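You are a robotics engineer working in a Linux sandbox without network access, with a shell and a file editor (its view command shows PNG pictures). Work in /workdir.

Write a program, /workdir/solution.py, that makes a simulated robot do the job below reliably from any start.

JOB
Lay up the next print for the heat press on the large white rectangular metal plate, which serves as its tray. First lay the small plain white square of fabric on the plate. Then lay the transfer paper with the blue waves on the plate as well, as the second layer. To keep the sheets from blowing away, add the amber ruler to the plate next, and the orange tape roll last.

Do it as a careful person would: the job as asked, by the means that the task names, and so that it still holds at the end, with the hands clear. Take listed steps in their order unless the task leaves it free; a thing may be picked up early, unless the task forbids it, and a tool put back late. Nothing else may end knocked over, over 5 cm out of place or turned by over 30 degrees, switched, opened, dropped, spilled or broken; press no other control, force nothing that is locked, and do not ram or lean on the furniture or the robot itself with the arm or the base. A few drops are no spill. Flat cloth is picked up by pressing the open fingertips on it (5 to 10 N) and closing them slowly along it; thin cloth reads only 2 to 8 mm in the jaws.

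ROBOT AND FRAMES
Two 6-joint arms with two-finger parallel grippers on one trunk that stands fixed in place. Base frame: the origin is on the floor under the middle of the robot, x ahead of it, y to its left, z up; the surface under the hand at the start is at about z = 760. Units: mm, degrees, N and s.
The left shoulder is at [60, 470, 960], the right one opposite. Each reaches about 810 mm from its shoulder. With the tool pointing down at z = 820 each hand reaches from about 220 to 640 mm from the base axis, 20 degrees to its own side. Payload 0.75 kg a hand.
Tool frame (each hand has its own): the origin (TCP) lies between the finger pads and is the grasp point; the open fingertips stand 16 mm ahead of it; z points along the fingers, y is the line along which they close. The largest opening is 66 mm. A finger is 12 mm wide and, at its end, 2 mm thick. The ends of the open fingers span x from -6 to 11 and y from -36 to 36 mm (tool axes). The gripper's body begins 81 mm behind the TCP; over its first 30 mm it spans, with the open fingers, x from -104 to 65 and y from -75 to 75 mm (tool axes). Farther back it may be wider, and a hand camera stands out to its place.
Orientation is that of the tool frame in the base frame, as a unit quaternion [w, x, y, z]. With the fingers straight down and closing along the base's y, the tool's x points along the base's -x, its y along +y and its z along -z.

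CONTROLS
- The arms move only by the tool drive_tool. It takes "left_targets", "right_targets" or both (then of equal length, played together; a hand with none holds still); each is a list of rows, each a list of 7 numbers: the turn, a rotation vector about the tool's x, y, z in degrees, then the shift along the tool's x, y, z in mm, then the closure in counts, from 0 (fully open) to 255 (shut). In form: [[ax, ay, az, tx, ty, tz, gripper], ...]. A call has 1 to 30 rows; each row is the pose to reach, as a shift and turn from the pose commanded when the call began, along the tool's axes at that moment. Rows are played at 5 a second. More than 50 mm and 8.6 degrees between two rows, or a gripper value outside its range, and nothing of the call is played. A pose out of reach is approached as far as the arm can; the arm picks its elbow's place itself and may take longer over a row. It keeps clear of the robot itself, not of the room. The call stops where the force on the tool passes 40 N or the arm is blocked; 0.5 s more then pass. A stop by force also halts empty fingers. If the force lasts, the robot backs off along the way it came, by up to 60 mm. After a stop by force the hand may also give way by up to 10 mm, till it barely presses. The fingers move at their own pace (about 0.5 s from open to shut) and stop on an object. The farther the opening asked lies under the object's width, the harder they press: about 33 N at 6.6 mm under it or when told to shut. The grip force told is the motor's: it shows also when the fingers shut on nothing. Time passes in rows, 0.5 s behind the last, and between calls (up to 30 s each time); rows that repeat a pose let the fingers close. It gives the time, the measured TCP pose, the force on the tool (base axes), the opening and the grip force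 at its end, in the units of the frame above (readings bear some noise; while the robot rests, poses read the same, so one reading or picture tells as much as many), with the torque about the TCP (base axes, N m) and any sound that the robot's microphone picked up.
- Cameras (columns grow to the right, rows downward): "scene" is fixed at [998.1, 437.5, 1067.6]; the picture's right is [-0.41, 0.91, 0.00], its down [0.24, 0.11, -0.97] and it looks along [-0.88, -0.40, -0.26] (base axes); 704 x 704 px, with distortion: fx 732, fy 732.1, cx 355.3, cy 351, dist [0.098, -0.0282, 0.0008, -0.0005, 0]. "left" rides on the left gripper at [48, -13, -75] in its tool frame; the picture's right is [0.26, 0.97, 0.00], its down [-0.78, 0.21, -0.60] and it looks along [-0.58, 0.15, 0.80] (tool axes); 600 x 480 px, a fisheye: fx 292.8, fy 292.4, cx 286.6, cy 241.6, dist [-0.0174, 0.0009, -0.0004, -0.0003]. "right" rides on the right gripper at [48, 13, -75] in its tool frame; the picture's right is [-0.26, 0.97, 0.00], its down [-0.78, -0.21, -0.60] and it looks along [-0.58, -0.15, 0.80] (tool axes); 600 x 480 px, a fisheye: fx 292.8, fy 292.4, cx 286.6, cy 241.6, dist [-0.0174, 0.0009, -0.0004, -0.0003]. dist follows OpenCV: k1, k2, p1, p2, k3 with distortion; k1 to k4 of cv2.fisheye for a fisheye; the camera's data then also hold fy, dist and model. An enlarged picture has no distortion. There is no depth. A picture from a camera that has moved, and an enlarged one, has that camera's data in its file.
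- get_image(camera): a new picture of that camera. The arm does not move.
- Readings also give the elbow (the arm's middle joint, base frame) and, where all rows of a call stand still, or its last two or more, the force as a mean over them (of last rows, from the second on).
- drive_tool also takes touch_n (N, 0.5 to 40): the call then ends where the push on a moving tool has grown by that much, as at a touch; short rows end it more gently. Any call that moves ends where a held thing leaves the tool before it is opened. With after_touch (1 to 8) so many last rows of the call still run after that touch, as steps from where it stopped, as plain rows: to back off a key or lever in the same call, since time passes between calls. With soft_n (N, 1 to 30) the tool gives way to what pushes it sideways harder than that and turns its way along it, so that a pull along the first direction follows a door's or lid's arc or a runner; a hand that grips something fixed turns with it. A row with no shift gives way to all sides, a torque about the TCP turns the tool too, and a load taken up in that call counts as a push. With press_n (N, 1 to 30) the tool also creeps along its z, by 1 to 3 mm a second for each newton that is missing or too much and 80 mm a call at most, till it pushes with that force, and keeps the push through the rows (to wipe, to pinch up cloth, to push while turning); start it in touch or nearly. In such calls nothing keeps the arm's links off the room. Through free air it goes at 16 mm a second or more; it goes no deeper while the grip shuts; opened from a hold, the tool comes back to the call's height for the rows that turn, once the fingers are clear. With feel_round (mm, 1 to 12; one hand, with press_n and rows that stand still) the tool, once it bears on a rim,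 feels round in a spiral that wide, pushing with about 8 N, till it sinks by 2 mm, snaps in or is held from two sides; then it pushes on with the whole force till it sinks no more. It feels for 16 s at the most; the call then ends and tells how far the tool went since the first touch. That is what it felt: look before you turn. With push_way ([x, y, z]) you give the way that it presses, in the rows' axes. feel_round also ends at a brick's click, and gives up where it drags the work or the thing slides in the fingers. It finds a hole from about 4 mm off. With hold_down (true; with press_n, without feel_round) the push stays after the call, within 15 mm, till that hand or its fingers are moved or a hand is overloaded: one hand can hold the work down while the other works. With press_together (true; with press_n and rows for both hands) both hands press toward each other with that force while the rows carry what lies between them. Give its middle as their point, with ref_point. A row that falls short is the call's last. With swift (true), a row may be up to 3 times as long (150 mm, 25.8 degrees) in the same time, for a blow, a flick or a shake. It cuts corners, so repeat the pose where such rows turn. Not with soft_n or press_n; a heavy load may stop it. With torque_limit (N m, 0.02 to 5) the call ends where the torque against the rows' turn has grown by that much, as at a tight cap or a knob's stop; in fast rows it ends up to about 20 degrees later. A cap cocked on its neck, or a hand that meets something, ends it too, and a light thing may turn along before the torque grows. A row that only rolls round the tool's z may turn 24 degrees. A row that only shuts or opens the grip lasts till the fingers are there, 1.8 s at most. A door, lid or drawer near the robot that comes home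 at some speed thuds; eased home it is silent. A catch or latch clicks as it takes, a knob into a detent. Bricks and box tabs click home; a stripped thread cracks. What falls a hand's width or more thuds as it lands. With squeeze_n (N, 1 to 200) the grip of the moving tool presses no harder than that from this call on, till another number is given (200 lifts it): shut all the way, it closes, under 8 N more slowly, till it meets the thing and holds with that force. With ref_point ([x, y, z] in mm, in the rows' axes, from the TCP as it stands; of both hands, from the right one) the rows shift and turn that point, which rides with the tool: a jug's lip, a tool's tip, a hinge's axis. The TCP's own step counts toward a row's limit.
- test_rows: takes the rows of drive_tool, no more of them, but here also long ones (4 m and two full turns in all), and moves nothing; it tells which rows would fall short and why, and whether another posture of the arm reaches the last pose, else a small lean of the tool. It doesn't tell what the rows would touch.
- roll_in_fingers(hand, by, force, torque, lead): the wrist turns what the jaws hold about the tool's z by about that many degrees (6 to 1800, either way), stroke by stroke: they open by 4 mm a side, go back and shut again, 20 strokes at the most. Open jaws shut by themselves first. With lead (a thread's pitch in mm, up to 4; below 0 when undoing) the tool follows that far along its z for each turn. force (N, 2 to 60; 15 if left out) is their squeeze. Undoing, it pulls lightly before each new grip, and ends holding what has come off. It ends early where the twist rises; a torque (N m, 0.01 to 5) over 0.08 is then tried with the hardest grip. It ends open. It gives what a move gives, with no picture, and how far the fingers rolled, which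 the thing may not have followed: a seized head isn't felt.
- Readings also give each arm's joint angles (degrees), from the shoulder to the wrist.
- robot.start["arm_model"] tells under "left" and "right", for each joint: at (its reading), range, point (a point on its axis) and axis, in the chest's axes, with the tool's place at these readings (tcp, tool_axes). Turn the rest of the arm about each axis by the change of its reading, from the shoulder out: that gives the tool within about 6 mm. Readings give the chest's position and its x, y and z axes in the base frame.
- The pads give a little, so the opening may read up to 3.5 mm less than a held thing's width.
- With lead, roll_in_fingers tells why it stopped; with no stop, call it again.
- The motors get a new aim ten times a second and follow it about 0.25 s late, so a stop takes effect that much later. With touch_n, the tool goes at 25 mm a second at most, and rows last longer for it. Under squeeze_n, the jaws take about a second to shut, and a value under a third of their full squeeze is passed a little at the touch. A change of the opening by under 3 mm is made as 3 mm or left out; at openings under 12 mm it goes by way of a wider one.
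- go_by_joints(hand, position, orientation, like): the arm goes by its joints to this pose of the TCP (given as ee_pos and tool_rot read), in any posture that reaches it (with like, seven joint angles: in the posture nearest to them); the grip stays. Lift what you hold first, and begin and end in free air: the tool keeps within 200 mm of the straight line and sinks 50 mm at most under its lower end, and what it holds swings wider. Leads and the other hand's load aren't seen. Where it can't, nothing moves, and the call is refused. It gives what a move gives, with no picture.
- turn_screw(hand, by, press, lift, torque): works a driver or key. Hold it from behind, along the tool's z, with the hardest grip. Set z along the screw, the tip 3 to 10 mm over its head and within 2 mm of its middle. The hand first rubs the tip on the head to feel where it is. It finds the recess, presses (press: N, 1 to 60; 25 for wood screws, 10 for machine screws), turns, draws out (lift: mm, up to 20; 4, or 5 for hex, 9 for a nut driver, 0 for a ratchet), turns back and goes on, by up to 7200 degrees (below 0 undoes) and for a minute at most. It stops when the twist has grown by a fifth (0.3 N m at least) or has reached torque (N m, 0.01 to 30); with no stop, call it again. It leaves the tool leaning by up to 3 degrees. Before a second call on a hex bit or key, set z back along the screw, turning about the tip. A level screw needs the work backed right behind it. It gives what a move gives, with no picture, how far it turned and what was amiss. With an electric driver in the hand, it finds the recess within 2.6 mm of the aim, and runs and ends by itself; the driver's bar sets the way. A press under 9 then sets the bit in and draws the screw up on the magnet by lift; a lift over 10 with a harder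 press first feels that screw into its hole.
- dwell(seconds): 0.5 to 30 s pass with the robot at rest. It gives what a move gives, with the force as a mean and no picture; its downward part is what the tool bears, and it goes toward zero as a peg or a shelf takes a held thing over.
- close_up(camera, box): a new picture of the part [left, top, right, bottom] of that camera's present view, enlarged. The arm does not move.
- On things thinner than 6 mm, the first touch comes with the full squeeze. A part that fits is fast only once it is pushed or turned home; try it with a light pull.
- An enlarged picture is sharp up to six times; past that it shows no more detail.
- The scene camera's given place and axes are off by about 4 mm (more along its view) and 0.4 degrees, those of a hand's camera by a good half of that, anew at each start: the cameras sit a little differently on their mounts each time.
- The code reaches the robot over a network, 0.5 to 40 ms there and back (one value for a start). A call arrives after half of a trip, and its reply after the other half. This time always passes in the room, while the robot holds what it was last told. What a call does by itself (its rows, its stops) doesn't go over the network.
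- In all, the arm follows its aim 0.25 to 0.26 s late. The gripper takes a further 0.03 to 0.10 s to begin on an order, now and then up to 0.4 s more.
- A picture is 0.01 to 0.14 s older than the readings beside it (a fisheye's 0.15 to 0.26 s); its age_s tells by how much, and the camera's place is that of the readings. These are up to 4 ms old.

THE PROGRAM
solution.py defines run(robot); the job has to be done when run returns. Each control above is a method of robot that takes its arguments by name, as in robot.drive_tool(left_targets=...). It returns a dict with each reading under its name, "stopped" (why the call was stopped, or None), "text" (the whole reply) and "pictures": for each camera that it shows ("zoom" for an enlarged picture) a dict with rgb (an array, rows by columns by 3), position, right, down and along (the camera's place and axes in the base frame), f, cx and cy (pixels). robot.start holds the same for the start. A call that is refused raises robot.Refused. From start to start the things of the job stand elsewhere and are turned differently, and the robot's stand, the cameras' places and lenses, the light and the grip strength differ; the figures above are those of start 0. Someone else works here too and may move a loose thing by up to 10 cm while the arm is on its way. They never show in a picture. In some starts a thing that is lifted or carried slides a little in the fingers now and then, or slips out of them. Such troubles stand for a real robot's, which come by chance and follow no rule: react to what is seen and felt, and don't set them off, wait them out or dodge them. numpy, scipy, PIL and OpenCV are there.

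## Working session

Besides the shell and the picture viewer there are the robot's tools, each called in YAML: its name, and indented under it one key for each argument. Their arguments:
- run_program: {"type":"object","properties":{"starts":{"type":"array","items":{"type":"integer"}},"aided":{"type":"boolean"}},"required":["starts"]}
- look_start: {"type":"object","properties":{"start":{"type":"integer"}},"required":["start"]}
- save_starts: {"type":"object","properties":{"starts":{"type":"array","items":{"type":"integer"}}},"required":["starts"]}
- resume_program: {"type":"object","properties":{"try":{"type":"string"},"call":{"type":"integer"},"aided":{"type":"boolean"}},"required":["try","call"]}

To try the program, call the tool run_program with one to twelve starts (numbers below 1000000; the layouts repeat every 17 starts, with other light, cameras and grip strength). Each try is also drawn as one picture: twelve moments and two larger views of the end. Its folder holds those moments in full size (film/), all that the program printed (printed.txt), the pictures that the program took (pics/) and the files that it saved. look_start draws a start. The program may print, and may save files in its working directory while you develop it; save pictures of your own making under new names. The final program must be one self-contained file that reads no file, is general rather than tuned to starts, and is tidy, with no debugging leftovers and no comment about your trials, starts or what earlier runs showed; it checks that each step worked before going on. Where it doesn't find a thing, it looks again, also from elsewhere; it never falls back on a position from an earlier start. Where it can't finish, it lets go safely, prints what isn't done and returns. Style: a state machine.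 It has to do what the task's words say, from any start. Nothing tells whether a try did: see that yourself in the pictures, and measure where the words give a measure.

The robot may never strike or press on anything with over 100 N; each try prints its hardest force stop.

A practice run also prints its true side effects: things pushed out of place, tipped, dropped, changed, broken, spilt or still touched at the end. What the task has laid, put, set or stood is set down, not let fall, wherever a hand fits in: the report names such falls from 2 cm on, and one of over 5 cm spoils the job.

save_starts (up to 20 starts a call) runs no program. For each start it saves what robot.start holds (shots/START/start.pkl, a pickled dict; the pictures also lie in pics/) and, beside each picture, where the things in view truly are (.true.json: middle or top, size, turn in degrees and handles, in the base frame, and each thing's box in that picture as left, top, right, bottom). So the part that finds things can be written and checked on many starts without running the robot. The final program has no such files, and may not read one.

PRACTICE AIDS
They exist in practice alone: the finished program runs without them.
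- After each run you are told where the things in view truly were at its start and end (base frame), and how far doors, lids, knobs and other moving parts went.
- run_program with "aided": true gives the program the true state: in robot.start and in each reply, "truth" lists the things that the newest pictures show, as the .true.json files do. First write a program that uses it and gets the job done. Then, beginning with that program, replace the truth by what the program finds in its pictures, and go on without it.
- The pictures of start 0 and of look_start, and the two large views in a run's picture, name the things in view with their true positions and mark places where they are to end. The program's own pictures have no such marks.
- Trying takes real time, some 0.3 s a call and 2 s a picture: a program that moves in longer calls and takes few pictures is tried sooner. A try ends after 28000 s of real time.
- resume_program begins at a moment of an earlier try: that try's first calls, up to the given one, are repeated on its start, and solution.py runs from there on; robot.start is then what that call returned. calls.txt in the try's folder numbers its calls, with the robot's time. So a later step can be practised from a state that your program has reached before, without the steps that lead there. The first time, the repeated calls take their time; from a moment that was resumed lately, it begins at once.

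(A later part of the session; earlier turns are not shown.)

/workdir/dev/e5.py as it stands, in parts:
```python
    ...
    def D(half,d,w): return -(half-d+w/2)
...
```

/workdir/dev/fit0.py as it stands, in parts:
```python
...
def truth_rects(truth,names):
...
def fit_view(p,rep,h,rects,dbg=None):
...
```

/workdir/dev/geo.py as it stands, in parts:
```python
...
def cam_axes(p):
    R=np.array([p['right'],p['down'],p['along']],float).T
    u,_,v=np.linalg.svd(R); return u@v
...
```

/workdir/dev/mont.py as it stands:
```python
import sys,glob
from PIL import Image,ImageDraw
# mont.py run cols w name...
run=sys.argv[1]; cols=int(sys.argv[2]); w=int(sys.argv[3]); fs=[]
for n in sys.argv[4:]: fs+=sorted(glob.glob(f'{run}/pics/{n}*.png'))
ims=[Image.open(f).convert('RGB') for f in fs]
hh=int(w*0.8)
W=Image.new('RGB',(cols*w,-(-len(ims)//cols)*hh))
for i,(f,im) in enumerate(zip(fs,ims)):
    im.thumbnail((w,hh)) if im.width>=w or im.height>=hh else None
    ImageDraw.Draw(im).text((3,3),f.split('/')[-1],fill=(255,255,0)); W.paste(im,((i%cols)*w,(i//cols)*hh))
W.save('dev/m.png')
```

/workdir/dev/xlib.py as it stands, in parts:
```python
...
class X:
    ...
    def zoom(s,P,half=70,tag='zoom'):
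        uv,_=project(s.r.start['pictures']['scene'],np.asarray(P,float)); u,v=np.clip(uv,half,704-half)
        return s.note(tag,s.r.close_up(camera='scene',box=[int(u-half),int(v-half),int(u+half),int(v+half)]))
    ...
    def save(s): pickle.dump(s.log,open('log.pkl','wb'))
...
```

```bash
cd /workdir; for s in 0 17 34 51 68 85 102 119; do echo "== $s"; cut -c1-150 runs/007_start$s/out.txt; done
```

```text
== 0
VAR blank fab 0 0 0 20 7 0
    pressed: roll 0.38 off [ 2.   1.7 15.6] Fz 11.23
    shut w 1.8 ff 0.1 dt 7.7 None
    shut c [440.0, -135.0, 763.0] top 776.0 open 0.95 cz [761. 761. 776. 761.] yaw 8
    lift w 0.0 ff 25.5 z 844.0 None
    lift c [432.0, -145.0, 761.0] top 765.0 open 1.0 cz [761. 761. 761. 761.] yaw 9
VAR wave tran 0 -47.0 0 30 7 0
    pressed: roll 0.57 off [ 0.3  1.3 16.9] Fz 12.12
    shut w 4.3 ff 4.4 dt 8.5 None
    shut c [318.0, -145.0, 768.0] top 779.0 open 1.0 cz [776. 761. 770. 779.] yaw -1
    lift w 0.0 ff 25.7 z 800.7 stopped in row 5 (right hand): the held thing left the tool; the commanded pose is now the measured one
    lift c [313.0, -154.0, 763.0] top 771.0 open 1.0 cz [765. 767. 771. 762.] yaw -3
== 17
VAR blank fab 0 0 0 28 7 0
    pressed: roll 0.47 off [ 1.9  1.1 19.9] Fz 12.15
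    shut w 3.6 ff 3.4 dt 8.2 None
    shut c [441.0, -139.0, 762.0] top 773.0 open 0.76 cz [761. 761. 766. 761.] yaw 5
    lift w 1.7 ff 24.6 z 845.0 None
    lift c [432.0, -148.0, 819.0] top 840.0 open 0.54 cz [815. 803. 812. 786.] yaw 18
    opened c [440.0, -134.0, 766.0] top 783.0 open 0.88 cz [763. 783. 762. 761.] yaw 25
    after c [429.0, -139.0, 761.0] top 768.0 open 1.0 cz [761. 761. 761. 761.] yaw 23
VAR wave tran 0 -50.0 0 24 7 0
    pressed: roll 0.01 off [-0.3 -0.2 21.1] Fz 12.84
    shut w 0.0 ff 19.9 dt 3.7 None
    shut c [322.0, -146.0, 760.0] top 760.0 open 1.0 cz [760. 760. 760. 760.] yaw -7
    lift w 0.0 ff 19.8 z 856.6 None
    lift c [317.0, -152.0, 760.0] top 760.0 open 1.0 cz [760. 760. 760. 760.] yaw -8
== 34
VAR blank fab 0 -40.0 0 30 7 0
    pressed: roll 0.18 off [ 1.9  0.5 12. ] Fz 10.67
    shut w 2.3 ff 14.5 dt 7.4 None
    shut c [434.0, -148.0, 762.0] top 772.0 open 0.94 cz [761. 770. 764. 761.] yaw 15
    lift w 2.0 ff 14.2 z 846.3 None
    lift c [429.0, -175.0, 796.0] top 836.0 open 0.5 cz [763. 825. 830. 761.] yaw 16
    opened c [435.0, -178.0, 765.0] top 776.0 open 0.62 cz [766. 775. 776. 767.] yaw 16
    after c [430.0, -191.0, 762.0] top 769.0 open 1.0 cz [761. 762. 768. 761.] yaw 18
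VAR wave tran 0 -44.0 0 32 7 1
    pressed: roll -0.79 off [-0.1  0.6 13.5] Fz 11.46
    shut w 0.0 ff 25.8 dt 3.0 None
    shut c [322.0, -151.0, 760.0] top 763.0 open 1.0 cz [760. 763. 760. 760.] yaw -9
    lift w 0.0 ff 26.1 z 855.4 None
    lift c [317.0, -158.0, 761.0] top 764.0 open 1.0 cz [760. 764. 762. 760.] yaw -9
== 51
VAR blank fab -30 0 0 24 7 0
    pressed: roll 0.36 off [ 0.7 -0.1 12.8] Fz 10.99
    shut w 2.3 ff 13.9 dt 2.9 None
    shut c [440.0, -139.0, 762.0] top 771.0 open 0.88 cz [765. 761. 761. 761.] yaw 5
    lift w 2.3 ff 13.6 z 848.1 None
    lift c [421.0, -144.0, 805.0] top 838.0 open 0.32 cz [809. 801. 767. 768.] yaw 4
    opened c [441.0, -115.0, 765.0] top 775.0 open 0.51 cz [765. 761. 763. 761.] yaw -18
    after c [435.0, -120.0, 765.0] top 776.0 open 0.53 cz [762. 761. 762. 761.] yaw -9
VAR wave tran 0 -44.0 0 32 7 -1
    pressed: roll 1.30 off [ 0.7  2.2 12.9] Fz 11.51
    shut w 2.3 ff 8.9 dt 7.3 None
    shut c [312.0, -153.0, 773.0] top 794.0 open 0.83 cz [787. 768. 781. 794.] yaw 2
    lift w 1.7 ff 8.0 z 854.0 None
    lift c [301.0, -160.0, 839.0] top 862.0 open 0.77 cz [819. 847. 849. 862.] yaw 10
    opened c [314.0, -167.0, 770.0] top 787.0 open 0.89 cz [783. 764. 787. 783.] yaw 5
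    after c [309.0, -172.0, 768.0] top 782.0 open 0.94 cz [767. 770. 782. 775.] yaw 2
== 68
VAR blank fab 0 0 0 14 7 0
    pressed: roll 0.51 off [ 1.4  1.2 17. ] Fz 11.23
    shut w 0.0 ff 17.1 dt 2.5 None
    shut c [442.0, -139.0, 761.0] top 761.0 open 1.0 cz [761. 761. 761. 761.] yaw 3
    lift w 0.0 ff 17.7 z 844.7 None
    lift c [435.0, -145.0, 761.0] top 761.0 open 1.0 cz [761. 761. 761. 761.] yaw 4
VAR wave tran 0 -37.0 0 50 7 0
    pressed: roll 0.07 off [ 0.2  1.1 14.3] Fz 11.45
    shut w 4.8 ff 3.5 dt 7.9 None
    shut c [321.0, -153.0, 763.0] top 776.0 open 0.83 cz [760. 762. 760. 760.] yaw -5
    lift w 4.4 ff 2.5 z 855.1 None
    lift c [315.0, -168.0, 824.0] top 853.0 open 0.52 cz [788. 843. 836. 787.] yaw -4
    opened c [324.0, -163.0, 764.0] top 775.0 open 0.97 cz [760. 772. 760. 761.] yaw -6
    after c [321.0, -167.0, 764.0] top 776.0 open 0.94 cz [760. 768. 761. 761.] yaw -5
== 85
VAR blank fab 0 0 0 24 7 0.7
    pressed: roll -0.12 off [ 2.2  0.3 22.3] Fz 12.35
    shut w 1.1 ff 33.2 dt 3.7 None
    shut c [438.0, -141.0, 765.0] top 785.0 open 0.77 cz [763. 765. 771. 761.] yaw 10
    lift w 1.1 ff 32.5 z 844.3 None
    lift c [429.0, -151.0, 820.0] top 851.0 open 0.54 cz [817. 812. 836. 789.] yaw 23
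    opened c [442.0, -132.0, 765.0] top 782.0 open 0.88 cz [763. 777. 761. 761.] yaw 37
    after c [435.0, -134.0, 761.0] top 770.0 open 1.0 cz [761. 761. 761. 761.] yaw 37
VAR wave tran 0 -48.0 0 26 4 0
    pressed: roll 0.07 off [ 1.   0.5 23.8] Fz 12.11
    shut w 3.8 ff 0.1 dt 2.2 stopped in row 7 (right hand): the held thing left the tool; the commanded pose is now the measured one
    shut c [319.0, -147.0, 761.0] top 764.0 open 1.0 cz [762. 760. 760. 761.] yaw -3
    lift w 0.0 ff 26.6 z 865.1 None
    lift c [317.0, -149.0, 761.0] top 764.0 open 1.0 cz [760. 760. 764. 760.] yaw -5
== 102
VAR blank fab 0 -44.0 0 22 7 0
    pressed: roll 0.20 off [ 1.7  1.2 13.9] Fz 10.82
    shut w 1.2 ff 0.1 dt 7.5 None
    shut c [440.0, -145.0, 761.0] top 765.0 open 1.0 cz [761. 761. 764. 761.] yaw 6
    lift w 0.0 ff 22.0 z 846.6 None
    lift c [433.0, -150.0, 761.0] top 762.0 open 1.0 cz [761. 761. 761. 761.] yaw 4
VAR wave tran 0 -43.0 0 36 4 0
    pressed: roll 0.39 off [ 2.2  1.9 14.3] Fz 9.42
    shut w 2.4 ff 3.0 dt 8.1 None
    shut c [313.0, -155.0, 771.0] top 810.0 open 0.71 cz [761. 760. 783. 810.] yaw -9
    lift w 1.4 ff 28.1 z 855.7 None
    lift c [305.0, -164.0, 846.0] top 887.0 open 0.68 cz [821. 844. 863. 887.] yaw -7
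    opened c [317.0, -167.0, 768.0] top 788.0 open 0.96 cz [769. 762. 788. 783.] yaw -3
    after c [312.0, -172.0, 767.0] top 788.0 open 0.91 cz [761. 767. 788. 781.] yaw -5
== 119
VAR blank fab 0 -40.0 0 30 5 1
    pressed: roll -0.78 off [ 2.6  1.2 13.6] Fz 10.03
    shut w 1.5 ff 29.8 dt 2.6 None
    shut c [442.0, -149.0, 763.0] top 776.0 open 0.89 cz [761. 773. 776. 764.] yaw -2
    lift w 1.3 ff 30.0 z 849.5 None
    lift c [422.0, -175.0, 797.0] top 847.0 open 0.35 cz [784. 847. 811. 761.] yaw -17
    opened c [426.0, -176.0, 765.0] top 789.0 open 0.46 cz [773. 789. 765. 761.] yaw 19
    after c [414.0, -182.0, 767.0] top 790.0 open 0.57 cz [771. 761. 790. 761.] yaw 10
VAR wave tran 0 -43.0 0 36 7 2
    pressed: roll -1.70 off [ 0.4  0.6 15.5] Fz 11.67
    shut w 0.0 ff 23.4 dt 2.5 None
    shut c [320.0, -154.0, 760.0] top 760.0 open 1.0 cz [760. 760. 760. 760.] yaw -5
    lift w 0.0 ff 23.6 z 853.4 None
    lift c [316.0, -160.0, 760.0] top 760.0 open 1.0 cz [760. 760. 760. 760.] yaw -5
```

```bash
cd /workdir; cat > dev/zm.py <<'E'
import glob,sys
from PIL import Image,ImageDraw
# zm.py cols size run:a-b ...
cols,S=int(sys.argv[1]),int(sys.argv[2]); fs=[]
for a in sys.argv[3:]:
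    r,k=a.split(':'); g=sorted(glob.glob(f'runs/{r}/pics/*zoom.png')); fs+=[g[int(i)] for i in k.split(',')]
W=Image.new('RGB',(cols*S,-(-len(fs)//cols)*S))
for i,f in enumerate(fs):
    im=Image.open(f).convert('RGB').resize((S,S)); ImageDraw.Draw(im).text((3,3),f[5:],fill=(255,255,0)); W.paste(im,(i%cols*S,i//cols*S))
W.save('dev/m.png')
E
python3 dev/zm.py 6 300 007_start17:0,1,3 007_start85:0,1,3 007_start34:0,1,3 007_start68:2,3,5 007_start51:4,5,7 007_start102:2,3,5
```

```text
(no output)
```

View /workdir/dev/m.png

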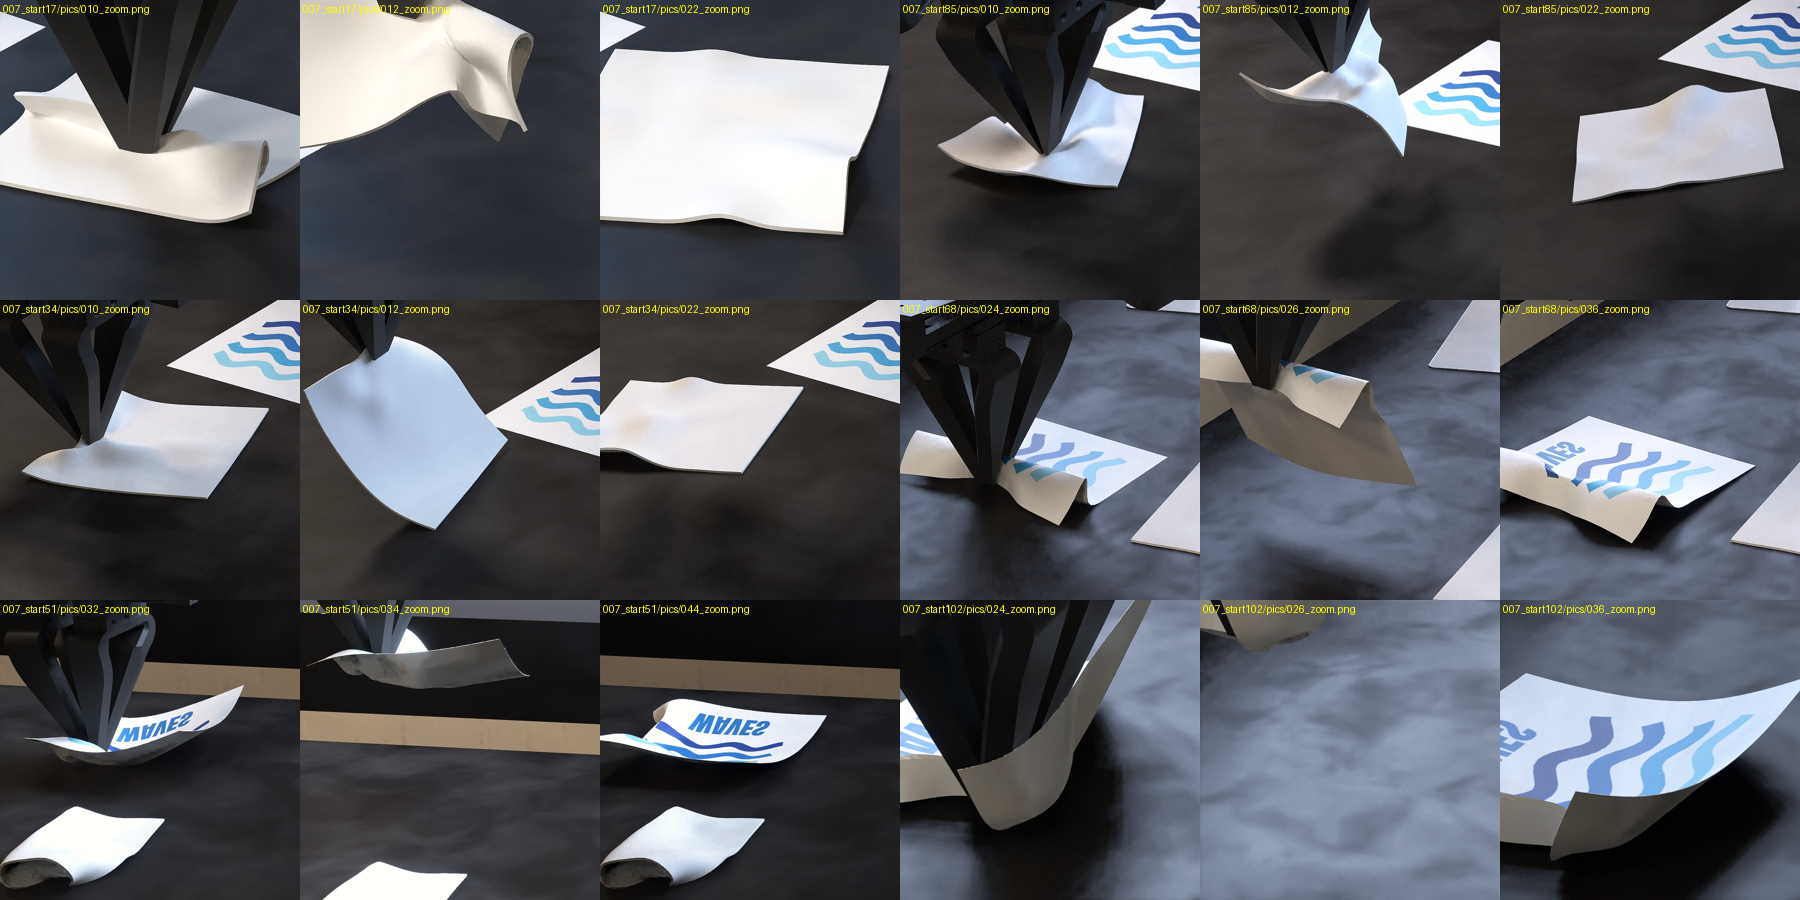

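```bash
cd /workdir; mkdir -p src; cat > src/10_base.py <<'E'
import math
from dataclasses import dataclass, replace

import cv2
import numpy as np
from scipy.ndimage import map_coordinates
from scipy.optimize import least_squares

TABLE_Z = 760.0
TIP = 16.0                      # fingertips ahead of the TCP
FULL_OPEN = 66.0
UP = np.array([0.0, 0.0, 1.0])


# ---------------------------------------------------------------- geometry

def turn(rotvec_deg):
    return cv2.Rodrigues(np.radians(np.asarray(rotvec_deg, float)))[0]


def rotvec(matrix):
    return np.degrees(cv2.Rodrigues(np.ascontiguousarray(matrix))[0].ravel())


def from_quaternion(quaternion):
    w, x, y, z = np.asarray(quaternion, float) / np.linalg.norm(quaternion)
    return np.array([[1 - 2 * (y * y + z * z), 2 * (x * y - w * z), 2 * (x * z + w * y)],
                     [2 * (x * y + w * z), 1 - 2 * (x * x + z * z), 2 * (y * z - w * x)],
                     [2 * (x * z - w * y), 2 * (y * z + w * x), 1 - 2 * (x * x + y * y)]])


def nearest_rotation(matrix):
    u, _, v = np.linalg.svd(matrix)
    return u @ v


def heading(degrees):
    return np.array([math.cos(math.radians(degrees)), math.sin(math.radians(degrees))])


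def bearing(vector):
    return math.degrees(math.atan2(vector[1], vector[0]))


def wrap(degrees, period=360.0):
    return (degrees + period / 2) % period - period / 2


def spin(points, degrees):
    c, s = heading(degrees)
    return np.asarray(points, float) @ np.array([[c, s], [-s, c]])


@dataclass(frozen=True)
class Pose:
    """Where the fingertips are, and how the hand stands over them.

    With all angles zero the fingers point down and close along the base's y.
    `yaw` turns the hand about the vertical, `lean` tips the fingers forward
    about their closing line, and `roll` raises the finger on the tool's +y side.
    """
    x: float
    y: float
    height: float               # of the fingertips' lowest corner over the table
    yaw: float
    lean: float = 0.0
    roll: float = 0.0

    @property
    def xy(self):
        return np.array([self.x, self.y])

    @property
    def axes(self):
        return (turn([0, 0, self.yaw]) @ turn([0, -self.lean, 0])
                @ np.diag([-1.0, 1.0, -1.0]) @ turn([-self.roll, 0, 0]))

    @property
    def tcp(self):
        corner = 6.0 * abs(math.sin(math.radians(self.lean)))
        return np.array([self.x, self.y, TABLE_Z + self.height + corner]) - TIP * self.axes[:, 2]

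    @staticmethod
    def of(tcp, axes):
        yaw = bearing(axes[:, 1]) - 90.0
        local = turn([0, 0, -yaw]) @ axes
        lean = math.degrees(math.atan2(-local[2, 0], -local[0, 0]))
        tip = tcp + TIP * axes[:, 2]
        corner = 6.0 * abs(math.sin(math.radians(lean)))
        return Pose(tip[0], tip[1], tip[2] - TABLE_Z - corner, yaw, lean,
                    math.degrees(math.asin(axes[2, 1])))

    def at(self, height):
        return replace(self, height=height)

    def shifted(self, shift):
        return replace(self, x=self.x + shift[0], y=self.y + shift[1])
E
cat > src/30_arm.py <<'E'


# ---------------------------------------------------------------- arms

class Arm:
    """One arm: its kinematics, its learnt joint offsets and closed-loop moves."""

    JOINTS = [0, 1, 3, 4, 5, 6]
    PLAY = np.array([0.10, 0.85, 0.25, 0.08, 0.15, 0.15])   # lag of a joint behind its aim, degrees
    REACH = 585.0                                           # shoulder to wrist

    def __init__(self, robot, side):
        self.robot, self.side = robot, side
        self.reading = robot.start
        model = robot.start["arm_model"][side]
        chest = np.array(robot.start["chest position"], float)
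        axis = np.array(model["axis"], float)[self.JOINTS]
        self.axis = axis / np.linalg.norm(axis, axis=1)[:, None]
        self.point = np.array(model["point"], float)[self.JOINTS] + chest
        self.rest = np.array(model["at"], float)[self.JOINTS]
        self.rest_tcp = np.array(model["tcp"], float) + chest
        self.rest_axes = nearest_rotation(np.array(model["tool_axes"], float).T)
        self.shoulder = self.point[1]
        self.hand_length = np.linalg.norm(self.rest_tcp - self.point[4])
        self.offsets = np.zeros(6)                          # true joint angles less their readings
        self.doubt = np.diag(np.array([0.4, 0.8, 1.2, 1.8, 1.8, 1.0]) ** 2)
        self.trim = np.zeros(3)                             # tilt and height that the offsets leave over
        self.slack = np.zeros(6)                            # the side of its play each joint is on
        self.opening = FULL_OPEN

    # -- kinematics

    def forward(self, angles):
        """The TCP, the tool's axes, and their shift and turn per degree of each joint."""
        rotation, shift = np.eye(3), np.zeros(3)
        axes, points = [], []
        for axis, point, angle in zip(self.axis, self.point, angles - self.rest):
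            axes.append(rotation @ axis)
            points.append(rotation @ point + shift)
            step = turn(axis * angle)
            shift = shift + rotation @ (point - step @ point)
            rotation = rotation @ step
        tcp = rotation @ self.rest_tcp + shift
        axes = np.array(axes)
        jacobian = np.vstack([np.radians(np.cross(axes, tcp - np.array(points))).T, axes.T])
        return tcp, rotation @ self.rest_axes, jacobian

    def inverse(self, tcp, axes, angles):
        for _ in range(8):
            now, now_axes, jacobian = self.forward(angles)
            miss = np.r_[tcp - now, rotvec(axes @ now_axes.T)]
            if np.abs(miss).max() < 0.02:
                break
            step = np.linalg.solve(jacobian.T @ jacobian + 1e-3 * np.eye(6), jacobian.T @ miss)
            angles = angles + step / max(1.0, np.abs(step).max() / 15.0)
        return angles

    def wrist(self, pose):
        return pose.tcp - self.hand_length * pose.axes[:, 2]

    def stretch(self, pose):
        return np.linalg.norm(self.wrist(pose) - self.shoulder)

    def twist(self, pose):
        return wrap(pose.yaw - bearing(self.wrist(pose) - self.shoulder))

    def reaches(self, pose):
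        span = np.linalg.norm((self.wrist(pose) - self.shoulder)[:2])
        return span > 200.0 and self.stretch(pose) <= self.REACH and abs(self.twist(pose)) < 150.0

    def between(self, start, end, share):
        """The pose part of the way along a move; the wrist runs straight, so it stays in reach."""
        def mix(a, b):
            return a + share * (b - a)
        wrist = mix(self.wrist(start), self.wrist(end))
        yaw = bearing(wrist - self.shoulder) + mix(self.twist(start), self.twist(end))
        pose = Pose(0.0, 0.0, mix(start.height, end.height), yaw,
                    mix(start.lean, end.lean), mix(start.roll, end.roll))
        return pose.shifted(wrist - self.wrist(pose))

    # -- readings

    def read(self, name):
        return self.reading[f"{self.side}_{name}"]

    @property
    def angles(self):
        return np.array(self.read("joint angles"), float)[self.JOINTS]

    @property
    def width(self):
        return self.read("width")

    def as_read(self):
        return np.array(self.read("ee_pos"), float), from_quaternion(self.read("tool_rot"))

    def tool(self):
        """The best estimate of the true TCP and tool axes."""
        tcp, axes = self.as_read()
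        error = self.forward(self.angles)[2] @ self.offsets + np.r_[0.0, 0.0, self.trim, 0.0]
        return tcp + error[:3], turn(error[3:]) @ axes

    @property
    def pose(self):
        return Pose.of(*self.tool())

    # -- moves

    def drive(self, rows, **options):
        before = self.angles
        rows = [[float(value) for value in row] for row in rows]
        self.reading = self.robot.drive_tool(**{f"{self.side}_targets": rows}, **options)
        return self.angles - before

    @staticmethod
    def counts(opening):
        return 255.0 * min(max(1.0 - opening / FULL_OPEN, 0.0), 1.0)

    def follow(self, poses, settle=2, **options):
        """Play a row for each pose, with every joint's play taken up. Returns why it stopped."""
        tcp, axes = self.tool()
        angles = self.angles
        model_tcp, model_axes, _ = self.forward(angles)
        origin, origin_axes, _ = self.forward(angles + self.PLAY * self.slack)
        slack, rows = self.slack, []
        for pose in poses:
            goal = self.inverse(model_tcp + pose.tcp - tcp, pose.axes @ axes.T @ model_axes, angles)
            step = goal - angles
            slack = slack + (np.sign(step) - slack) * np.clip(np.abs(step) / 0.15 - 0.3, 0.0, 1.0)
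            angles = goal
            aim, aim_axes, _ = self.forward(angles + self.PLAY * slack)
            row = np.r_[rotvec(origin_axes.T @ aim_axes), origin_axes.T @ (aim - origin),
                        self.counts(self.opening)]
            last = rows[-1] if rows else np.r_[np.zeros(6), row[6]]
            parts = math.ceil(max(np.linalg.norm((row - last)[:3]) / 8.0,
                                  np.linalg.norm((row - last)[3:6]) / 48.0, 0.1))
            rows += [last + (row - last) * k / parts for k in range(1, parts + 1)]
        complete = len(rows) + settle <= 30
        self.drive((rows + [rows[-1]] * settle)[:30], **options)
        self.slack = slack if complete and not self.reading["stopped"] else np.zeros(6)
        return self.reading["stopped"]

    def move(self, goal, pace=30.0, within=None, **options):
        """Go to a pose at `pace` mm a row; with `within` (mm, degrees), correct till it is that near."""
        corrections = 3 if within else 0
        for _ in range(8):
            start = self.pose
            sweep = max(abs(self.twist(goal) - self.twist(start)), abs(wrap(goal.yaw - start.yaw)))
            rows = max(np.linalg.norm(goal.tcp - start.tcp) / pace,
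                       math.hypot(sweep, goal.lean - start.lean) / min(6.5, pace / 3.0))
            count = math.ceil(rows + 1.0)
            shares = [k / count for k in range(1, min(count, 22) + 1)]
            stopped = self.follow([self.between(start, goal, share) for share in shares], **options)
            if stopped:
                return stopped
            if shares[-1] < 1.0:
                continue
            if not corrections or self.near(goal, *within):
                break
            corrections -= 1
        return None

    def near(self, goal, distance, angle):
        pose = self.pose
        return (np.linalg.norm(pose.xy - goal.xy) <= distance and abs(pose.height - goal.height) <= 1.5 * distance
                and abs(pose.roll - goal.roll) <= angle and abs(wrap(pose.yaw - goal.yaw)) <= 4 * angle)
E
cat > dev/e6.py <<'E'
import pickle,sys
def run(robot):
    rng=np.random.default_rng(2); rec=[]; T={t['name']:t for t in robot.start['truth']}
    arms={s:Arm(robot,s) for s in('left','right')}
    def pic(a,tag):
        r=robot.get_image(camera=a.side); rec.append((tag,a.side,{k:v for k,v in a.reading.items() if k not in('pictures','arm_model')},r['pictures'][a.side],r.get('truth')))
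    def go(a,p,**k):
        a.reading=last[0]; s=a.move(p,**k); last[0]=a.reading; q=a.pose
        print(a.side,'err',np.round([q.x-p.x,q.y-p.y,q.height-p.height,wrap(q.yaw-p.yaw),q.lean-p.lean,q.roll-p.roll],1),(s or '')[:80],file=f)
    last=[robot.start]; f=open('out.txt','w')
    park={s:Pose(380,g*360,220,-g*50,20) for s,g in(('left',1),('right',-1))}
    for s in arms: go(arms[s],park[s]); pic(arms[s],'park')
    for s,g,names in(('right',-1,['blank fabric patch','wave transfer','blank photo plate']),('left',1,['amber ruler','heat tape roll','blank photo plate'])):
        a=arms[s]
        go(a,Pose(430,g*130,230,-g*15,22)); pic(a,'survey')
        for n in names:
          for rep in range(2):
            c=T[n]['centre']; rad=bearing(np.array(c)-a.shoulder)
            for k in range(200):
                p=Pose(c[0],c[1],90,rad+rng.uniform(-1,1)*(30+60*rep),rng.uniform(0,10+k/4)); p=p.shifted(heading(p.yaw)*15)
                if a.reaches(p) and p.x>260: break
            else: continue
            go(a,p); pic(a,n)
            if rep==0:
                go(a,p.at(62),pace=12); go(a,p.at(90),pace=12)
        go(a,park[s])
    pickle.dump((dict(robot.start),rec),open('log.pkl','wb')); f.close()
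E
cat src/10_base.py src/30_arm.py dev/e6.py > solution.py; python3 - <<'E'
import sys,pickle; sys.path.insert(0,'/workdir')
exec(open('solution.py').read())
p=Pose(400,10,20,30,15,1); print(p,Pose.of(p.tcp,p.axes))
exec(open('dev/geo.py').read())
for s,pts in((2,[(560,278),(0,380),(560,320),(520,247)]),):
    P=pickle.load(open(f'shots/{s}/start.pkl','rb'))['pictures']['scene']
    for z in (833,823):
      for u,v in pts:
        n=cv2.undistortPoints(np.array([[[u,v]]],float),np.array([[P['f'],0,P['cx']],[0,P['fy'],P['cy']],[0,0,1]]),P['dist']).ravel()
        d=cam_axes(P)@np.r_[n,1]; print(z,u,v,np.round(P['position']+d*(z-P['position'][2])/d[2]))
E
```

```text
Pose(x=400, y=10, height=20, yaw=30, lean=15, roll=1) Pose(x=np.float64(400.0), y=np.float64(10.0), height=np.float64(19.999985214439988), yaw=30.258843567609688, lean=15.00014617245159, roll=0.9659225408860161)
833 560 278 [136. 638. 833.]
833 0 380 [ 237. -183.  833.]
833 560 320 [338. 436. 833.]
833 520 247 [-139.  809.  833.]
823 560 278 [ 98. 678. 823.]
823 0 380 [ 203. -178.  823.]
823 560 320 [308. 467. 823.]
823 520 247 [-189.  856.  823.]
```

run_program:
  starts: [2,9,3,15]
  aided: true

```text
start 2: the program ran to its end; ended at 75 s after 46 calls; force stops 0; side effects: none; picture: runs/008_start2/film.png
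truly, at the start (base frame, mm): blank fabric patch middle [490.0, -90.0, 761.0], its own corners [[447.0, -48.0, 761.0], [453.0, -138.0, 761.0], [533.0, -132.0, 761.0], [527.0, -42.0, 761.0]], 100% lying open; blank photo plate middle [512.0, 50.0, 761.0], turned -90.0 degrees; wave transfer middle [370.0, -90.0, 760.0], its own corners [[325.0, -36.0, 760.0], [316.0, -136.0, 760.0], [415.0, -144.0, 760.0], [424.0, -45.0, 760.0]], 100% lying open; amber ruler middle [582.0, 220.0, 761.0], turned -90.0 degrees; heat tape roll middle [489.0, 180.0, 766.0], turned 37.0 degrees; lint roller middle [685.0, 110.0, 786.0], turned -86.0 degrees; flower transfer middle [620.0, 470.0, 760.0], its own corners [[565.0, 514.0, 760.0], [576.0, 415.0, 760.0], [675.0, 425.0, 760.0], [665.0, 525.0, 760.0]], 100% lying open; sticky roll middle [688.0, 56.0, 786.0], turned to 0.0 degrees (shut 0.0, open 360.0)
truly, at the end (base frame, mm): blank fabric patch middle [490.0, -90.0, 761.0], its own corners [[447.0, -48.0, 761.0], [453.0, -138.0, 761.0], [533.0, -132.0, 761.0], [527.0, -42.0, 761.0]], 100% lying open; blank photo plate middle [512.0, 50.0, 761.0], turned -90.0 degrees; wave transfer middle [370.0, -90.0, 760.0], its own corners [[325.0, -36.0, 760.0], [316.0, -136.0, 760.0], [415.0, -144.0, 760.0], [424.0, -45.0, 760.0]], 100% lying open; amber ruler middle [582.0, 220.0, 761.0], turned -90.0 degrees; heat tape roll middle [489.0, 180.0, 766.0], turned 37.0 degrees; lint roller middle [685.0, 110.0, 786.0], turned -86.0 degrees
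truly, parts that move: sticky roll turns from 0 (shut) to 360 (open) degrees: 0 at the start, 0 to 0 on the way, 0 at the end

start 9: the program ran to its end; ended at 76 s after 46 calls; force stops 0; side effects: none; picture: runs/008_start9/film.png
truly, at the start (base frame, mm): blank fabric patch middle [440.0, -90.0, 761.0], its own corners [[397.0, -48.0, 761.0], [403.0, -138.0, 761.0], [483.0, -132.0, 761.0], [477.0, -42.0, 761.0]], 100% lying open; blank photo plate middle [439.0, 51.0, 761.0], turned 81.0 degrees; wave transfer middle [320.0, -90.0, 760.0], its own corners [[275.0, -36.0, 760.0], [266.0, -135.0, 760.0], [365.0, -144.0, 760.0], [374.0, -45.0, 760.0]], 100% lying open; amber ruler middle [425.0, 323.0, 761.0], turned 21.0 degrees; heat tape roll middle [249.0, 213.0, 766.0], turned 136.0 degrees; sticky roll middle [589.0, 56.0, 786.0], turned to 0.0 degrees (shut 0.0, open 360.0); lint roller middle [586.0, 110.0, 786.0], turned -86.0 degrees; flower transfer middle [570.0, 470.0, 760.0], its own corners [[515.0, 514.0, 760.0], [526.0, 415.0, 760.0], [625.0, 426.0, 760.0], [614.0, 525.0, 760.0]], 100% lying open
truly, at the end (base frame, mm): blank fabric patch middle [440.0, -90.0, 761.0], its own corners [[397.0, -48.0, 761.0], [403.0, -138.0, 761.0], [483.0, -132.0, 761.0], [477.0, -42.0, 761.0]], 100% lying open; blank photo plate middle [439.0, 51.0, 761.0], turned 81.0 degrees; wave transfer middle [320.0, -90.0, 760.0], its own corners [[275.0, -36.0, 760.0], [266.0, -135.0, 760.0], [365.0, -144.0, 760.0], [374.0, -45.0, 760.0]], 100% lying open; amber ruler middle [425.0, 323.0, 761.0], turned 21.0 degrees; heat tape roll middle [315.0, 224.0, 766.0], turned 136.0 degrees; flower transfer middle [570.0, 470.0, 760.0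], its own corners [[515.0, 514.0, 760.0], [526.0, 415.0, 760.0], [625.0, 426.0, 760.0], [614.0, 525.0, 760.0]], 100% lying open; lint roller middle [586.0, 110.0, 786.0], turned -86.0 degrees; sticky roll middle [589.0, 56.0, 786.0], turned to 0.0 degrees (shut 0.0, open 360.0)
truly, parts that move: sticky roll turns from 0 (shut) to 360 (open) degrees: 0 at the start, 0 to 0 on the way, 0 at the end

start 3: the program ran to its end; ended at 74 s after 44 calls; force stops 0; side effects: none; picture: runs/008_start3/film.png
truly, at the start (base frame, mm): blank fabric patch middle [490.0, -40.0, 761.0], its own corners [[447.0, 2.0, 761.0], [453.0, -88.0, 761.0], [533.0, -82.0, 761.0], [527.0, 8.0, 761.0]], 100% lying open; blank photo plate middle [346.0, 215.0, 761.0], turned -11.0 degrees; wave transfer middle [370.0, -40.0, 760.0], its own corners [[325.0, 14.0, 760.0], [316.0, -86.0, 760.0], [415.0, -94.0, 760.0], [424.0, 5.0, 760.0]], 100% lying open; amber ruler middle [438.0, 559.0, 761.0], turned -124.0 degrees; heat tape roll middle [332.0, 423.0, 766.0], turned -46.0 degrees; lint roller middle [573.0, 329.0, 786.0], turned -86.0 degrees; sticky roll middle [576.0, 275.0, 786.0], turned to 0.0 degrees (shut 0.0, open 360.0); flower transfer middle [620.0, 520.0, 760.0], its own corners [[565.0, 564.0, 760.0], [576.0, 465.0, 760.0], [675.0, 475.0, 760.0], [665.0, 575.0, 760.0]], 100% lying open
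truly, at the end (base frame, mm): blank fabric patch middle [490.0, -40.0, 761.0], its own corners [[447.0, 2.0, 761.0], [453.0, -88.0, 761.0], [533.0, -82.0, 761.0], [527.0, 8.0, 761.0]], 100% lying open; blank photo plate middle [346.0, 215.0, 761.0], turned -11.0 degrees; wave transfer middle [370.0, -40.0, 760.0], its own corners [[325.0, 14.0, 760.0], [316.0, -86.0, 760.0], [415.0, -94.0, 760.0], [424.0, 5.0, 760.0]], 100% lying open; amber ruler middle [438.0, 559.0, 761.0], turned -124.0 degrees; heat tape roll middle [332.0, 423.0, 766.0], turned -46.0 degrees; lint roller middle [573.0, 329.0, 786.0], turned -86.0 degrees; sticky roll middle [576.0, 275.0, 786.0], turned to 0.0 degrees (shut 0.0, open 360.0); flower transfer middle [620.0, 520.0, 760.0], its own corners [[565.0, 564.0, 760.0], [576.0, 465.0, 760.0], [675.0, 475.0, 760.0], [665.0, 575.0, 760.0]], 100% lying open
truly, parts that move: sticky roll turns from 0 (shut) to 360 (open) degrees: 0 at the start, 0 to 0 on the way, 0 at the end

start 15: the program ran to its end; ended at 75 s after 46 calls; force stops 0; side effects: none; picture: runs/008_start15/film.png
truly, at the start (base frame, mm): blank fabric patch middle [440.0, -140.0, 761.0], its own corners [[397.0, -98.0, 761.0], [403.0, -188.0, 761.0], [483.0, -182.0, 761.0], [477.0, -92.0, 761.0]], 100% lying open; blank photo plate middle [320.0, 19.0, 761.0], turned 162.0 degrees; wave transfer middle [320.0, -140.0, 760.0], its own corners [[275.0, -86.0, 760.0], [266.0, -186.0, 760.0], [365.0, -194.0, 760.0], [374.0, -95.0, 760.0]], 100% lying open; amber ruler middle [447.0, 232.0, 761.0], turned -178.0 degrees; heat tape roll middle [250.0, 270.0, 766.0], turned -6.0 degrees; lint roller middle [523.0, 112.0, 786.0],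 turned -86.0 degrees; sticky roll middle [526.0, 58.0, 786.0], turned to 0.0 degrees (shut 0.0, open 360.0); flower transfer middle [570.0, 420.0, 760.0], its own corners [[515.0, 464.0, 760.0], [526.0, 365.0, 760.0], [625.0, 375.0, 760.0], [615.0, 475.0, 760.0]], 100% lying open
truly, at the end (base frame, mm): blank fabric patch middle [440.0, -140.0, 761.0], its own corners [[397.0, -98.0, 761.0], [403.0, -188.0, 761.0], [483.0, -182.0, 761.0], [477.0, -92.0, 761.0]], 100% lying open; blank photo plate middle [320.0, 19.0, 761.0], turned 162.0 degrees; wave transfer middle [320.0, -140.0, 760.0], its own corners [[275.0, -86.0, 760.0], [266.0, -186.0, 760.0], [365.0, -194.0, 760.0], [374.0, -95.0, 760.0]], 100% lying open; amber ruler middle [447.0, 232.0, 761.0], turned -178.0 degrees; heat tape roll middle [250.0, 270.0, 766.0], turned -6.0 degrees; flower transfer middle [570.0, 420.0, 760.0], its own corners [[515.0, 464.0, 760.0], [526.0, 365.0, 760.0], [625.0, 375.0, 760.0], [615.0, 475.0, 760.0]], 100% lying open; lint roller middle [523.0, 112.0, 786.0], turned -86.0 degrees; sticky roll middle [526.0, 58.0, 786.0], turned to 0.0 degrees (shut 0.0, open 360.0)
truly, parts that move: sticky roll turns from 0 (shut) to 360 (open) degrees: 0 at the start, 0 to 0 on the way, 0 at the end
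```

```bash
cd /workdir; python3 - <<'E'
s=open('src/10_base.py').read()
s=s.replace('''        return (turn([0, 0, self.yaw]) @ turn([0, -self.lean, 0])
                @ np.diag([-1.0, 1.0, -1.0]) @ turn([-self.roll, 0, 0]))''','''        return (turn([0, 0, self.yaw]) @ turn([self.roll, 0, 0]) @ turn([0, -self.lean, 0])
                @ np.diag([-1.0, 1.0, -1.0]))''')
s=s.replace('''        local = turn([0, 0, -yaw]) @ axes
''','''        roll = math.degrees(math.asin(axes[2, 1]))
        local = turn([-roll, 0, 0]) @ turn([0, 0, -yaw]) @ axes
''').replace('''yaw, lean,
                    math.degrees(math.asin(axes[2, 1])))''','yaw, lean, roll)')
open('src/10_base.py','w').write(s)
E
cat runs/008_start2/out.txt | head -24
cat > dev/an3.py <<'E'
import sys,pickle
for f in ['dev/geo.py','dev/fit0.py','src/10_base.py','src/30_arm.py']: exec(open(f).read())
np.set_printoptions(precision=1,suppress=True,linewidth=200)
class Rb: pass
for run in sys.argv[1:]:
    st,rec=pickle.load(open(run+'/log.pkl','rb')); rb=Rb(); rb.start=st
    truth={t['name']:t for t in st['truth']}; D={'left':[],'right':[]}
    for tag,h,rep,pic,tr in rec:
        for t in tr or []: truth[t['name']]=t
        names=[n for n in ['blank fabric patch','wave transfer','blank photo plate','amber ruler','flower transfer'] if n in truth]
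        f=fit_view(pic,rep,h,truth_rects(truth,names))
        if f and f['n']>90 and f['rms']<.25:
            a=Arm(rb,h); a.reading=rep; D[h].append((a.forward(a.angles)[2],np.r_[f['v'][3:6],f['v'][:3]],a.as_read(),tag))
    for h,d in D.items():
        W=np.array([1,1,1,4,4,4.])
        def design(J,R): return np.c_[J,np.vstack([R,np.zeros((3,3))]),np.vstack([np.zeros((3,3)),R])]
        A=np.vstack([design(J,r[1])*W[:,None] for J,e,r,_ in d]); b=np.concatenate([e*W for J,e,_,_ in d])
        pr=np.diag(1/np.r_[[2.]*6,[1.5]*3,[.25]*3])
        c=np.linalg.lstsq(np.vstack([A,pr]),np.r_[b,np.zeros(12)],rcond=None)[0]
        r=(b-A@c).reshape(-1,6)/W
        print(run,h,len(d),'offsets',c[:6],'cam',c[6:9],np.round(c[9:],2).tolist(),'| raw rms',np.sqrt((np.array([e for _,e,_,_ in d])**2).mean(0)),'res rms',np.round(np.sqrt((r**2).mean(0)),2).tolist())
E
python3 dev/an3.py runs/008_start*; python3 dev/mont.py runs/008_start2 5 380 '0[0-9][0-9]_[lr]'
```

```text
left err [-0.  -0.7  1.  -0.1  0.3 -0. ] 
right err [0.5 0.4 1.3 0.  0.6 0.2] 
right err [-1.3 -3.2 -6.3  0.2 -0.8 -0.9] 
right err [-0.9  3.7 -2.  -0.2 -0.2  0.2] 
right err [ 2.4  0.4  3.6 -0.2  0.3  0.3] 
right err [ -1.7  -4.2 -10.3   0.3  -1.2   0.1] 
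right err [ 0.5  2.1  7.9 -0.1  0.8  0.3] 
right err [ 0.6 -0.8 -3.6 -0.1  0.  -0.3] 
right err [-0.7  3.8  3.8  0.2  0.6  0.1] 
right err [-0.9 -1.6 -6.3  0.2 -0.9  0.2] 
right err [ 3.  -0.8  4.6 -0.2  0.3 -0. ] 
right err [-2.2  0.4 -0.6 -0.4 -0.2  0.3] 
right err [ 2.2  1.3  4.4  0.3  0.6 -0.2] 
right err [ -1.   -3.2 -10.8  -0.   -1.    0.2] 
right err [-1.9  1.8  0.2  0.1  0.4 -0. ] 
right err [1.6 0.2 9.  0.1 1.8 0.3] 
left err [-0.1 -0.7 -9.8  0.1 -1.2  0.9] 
left err [ 1.9 -0.9  0.  -0.1  0.1 -0.3] 
left err [ 0.4  0.2  2.1 -0.  -0.1 -0.4] 
left err [-1.6  2.1 -8.1 -0.2 -0.6 -0.1] 
left err [-0.1 -2.4  1.9  0.   0.7 -0.2] 
left err [-0.9  1.  -0.9  0.2 -0.3  0.3] 
left err [ 0.7 -1.8  7.9 -0.3  0.4 -0.3] 
left err [-1.5 -0.2 -7.2 -0.1 -0.4 -0. ] 
runs/008_start15 left 8 offsets [-1.4  0.7 -1.5  1.7  3.8 -3.9] cam [-3.9  0.2  0.9] [0.04, 0.38, 0.06] | raw rms [3.9 6.1 1.  1.9 3.  1.8] res rms [0.8, 1.42, 1.7, 0.18, 0.11, 0.13]
runs/008_start15 right 8 offsets [-1.1 -0.7  1.1  3.4 -1.6  2.2] cam [ 1.3 -2.3 -1. ] [-0.07, -0.23, 0.03] | raw rms [1.7 1.6 1.8 3.5 1.7 4.3] res rms [1.02, 1.01, 0.61, 0.09, 0.1, 0.09]
runs/008_start2 left 8 offsets [ 0.6 -0.4  1.1 -0.4 -2.5 -2.8] cam [-1.9 -0.3  0.1] [-0.01, -0.2, 0.04] | raw rms [2.8 6.8 1.5 0.5 2.3 3.5] res rms [1.18, 1.44, 0.97, 0.18, 0.23, 0.12]
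runs/008_start2 right 8 offsets [-0.3 -0.1  0.1  1.  -0.2 -1.5] cam [-1.  -0.9  1.6] [-0.11, -0.26, -0.02] | raw rms [2.7 1.1 1.2 0.9 0.4 0.8] res rms [0.38, 0.44, 0.39, 0.07, 0.12, 0.06]
runs/008_start3 left 7 offsets [ 0.5 -0.4  0.6 -0.5 -1.6  1.6] cam [ 0.5  3.2 -0.1] [-0.21, -0.16, -0.03] | raw rms [1.6 3.  0.8 0.9 1.3 0.9] res rms [0.82, 1.23, 0.62, 0.23, 0.11, 0.06]
runs/008_start3 right 7 offsets [-0.3 -0.2  0.4  1.9 -1.9  3.5] cam [ 3.6  2.8 -1.4] [0.21, -0.16, 0.06] | raw rms [3.4 4.5 2.4 3.  1.2 4.2] res rms [0.83, 0.75, 1.05, 0.16, 0.24, 0.11]
runs/008_start9 left 8 offsets [ 0.7 -0.2  1.1 -0.6 -3.2  0.7] cam [-1.1 -0.7  1. ] [-0.15, -0.37, -0.01] | raw rms [2.5 7.3 4.  1.3 2.4 0.5] res rms [1.01, 2.27, 1.19, 0.21, 0.2, 0.18]
runs/008_start9 right 8 offsets [-1.1 -0.   0.   2.8  0.6 -0.4] cam [-0.4 -0.1  0.7] [-0.34, -0.15, -0.01] | raw rms [1.3 3.1 1.2 1.7 2.4 1.4] res rms [1.02, 0.55, 0.63, 0.12, 0.11, 0.1]
```

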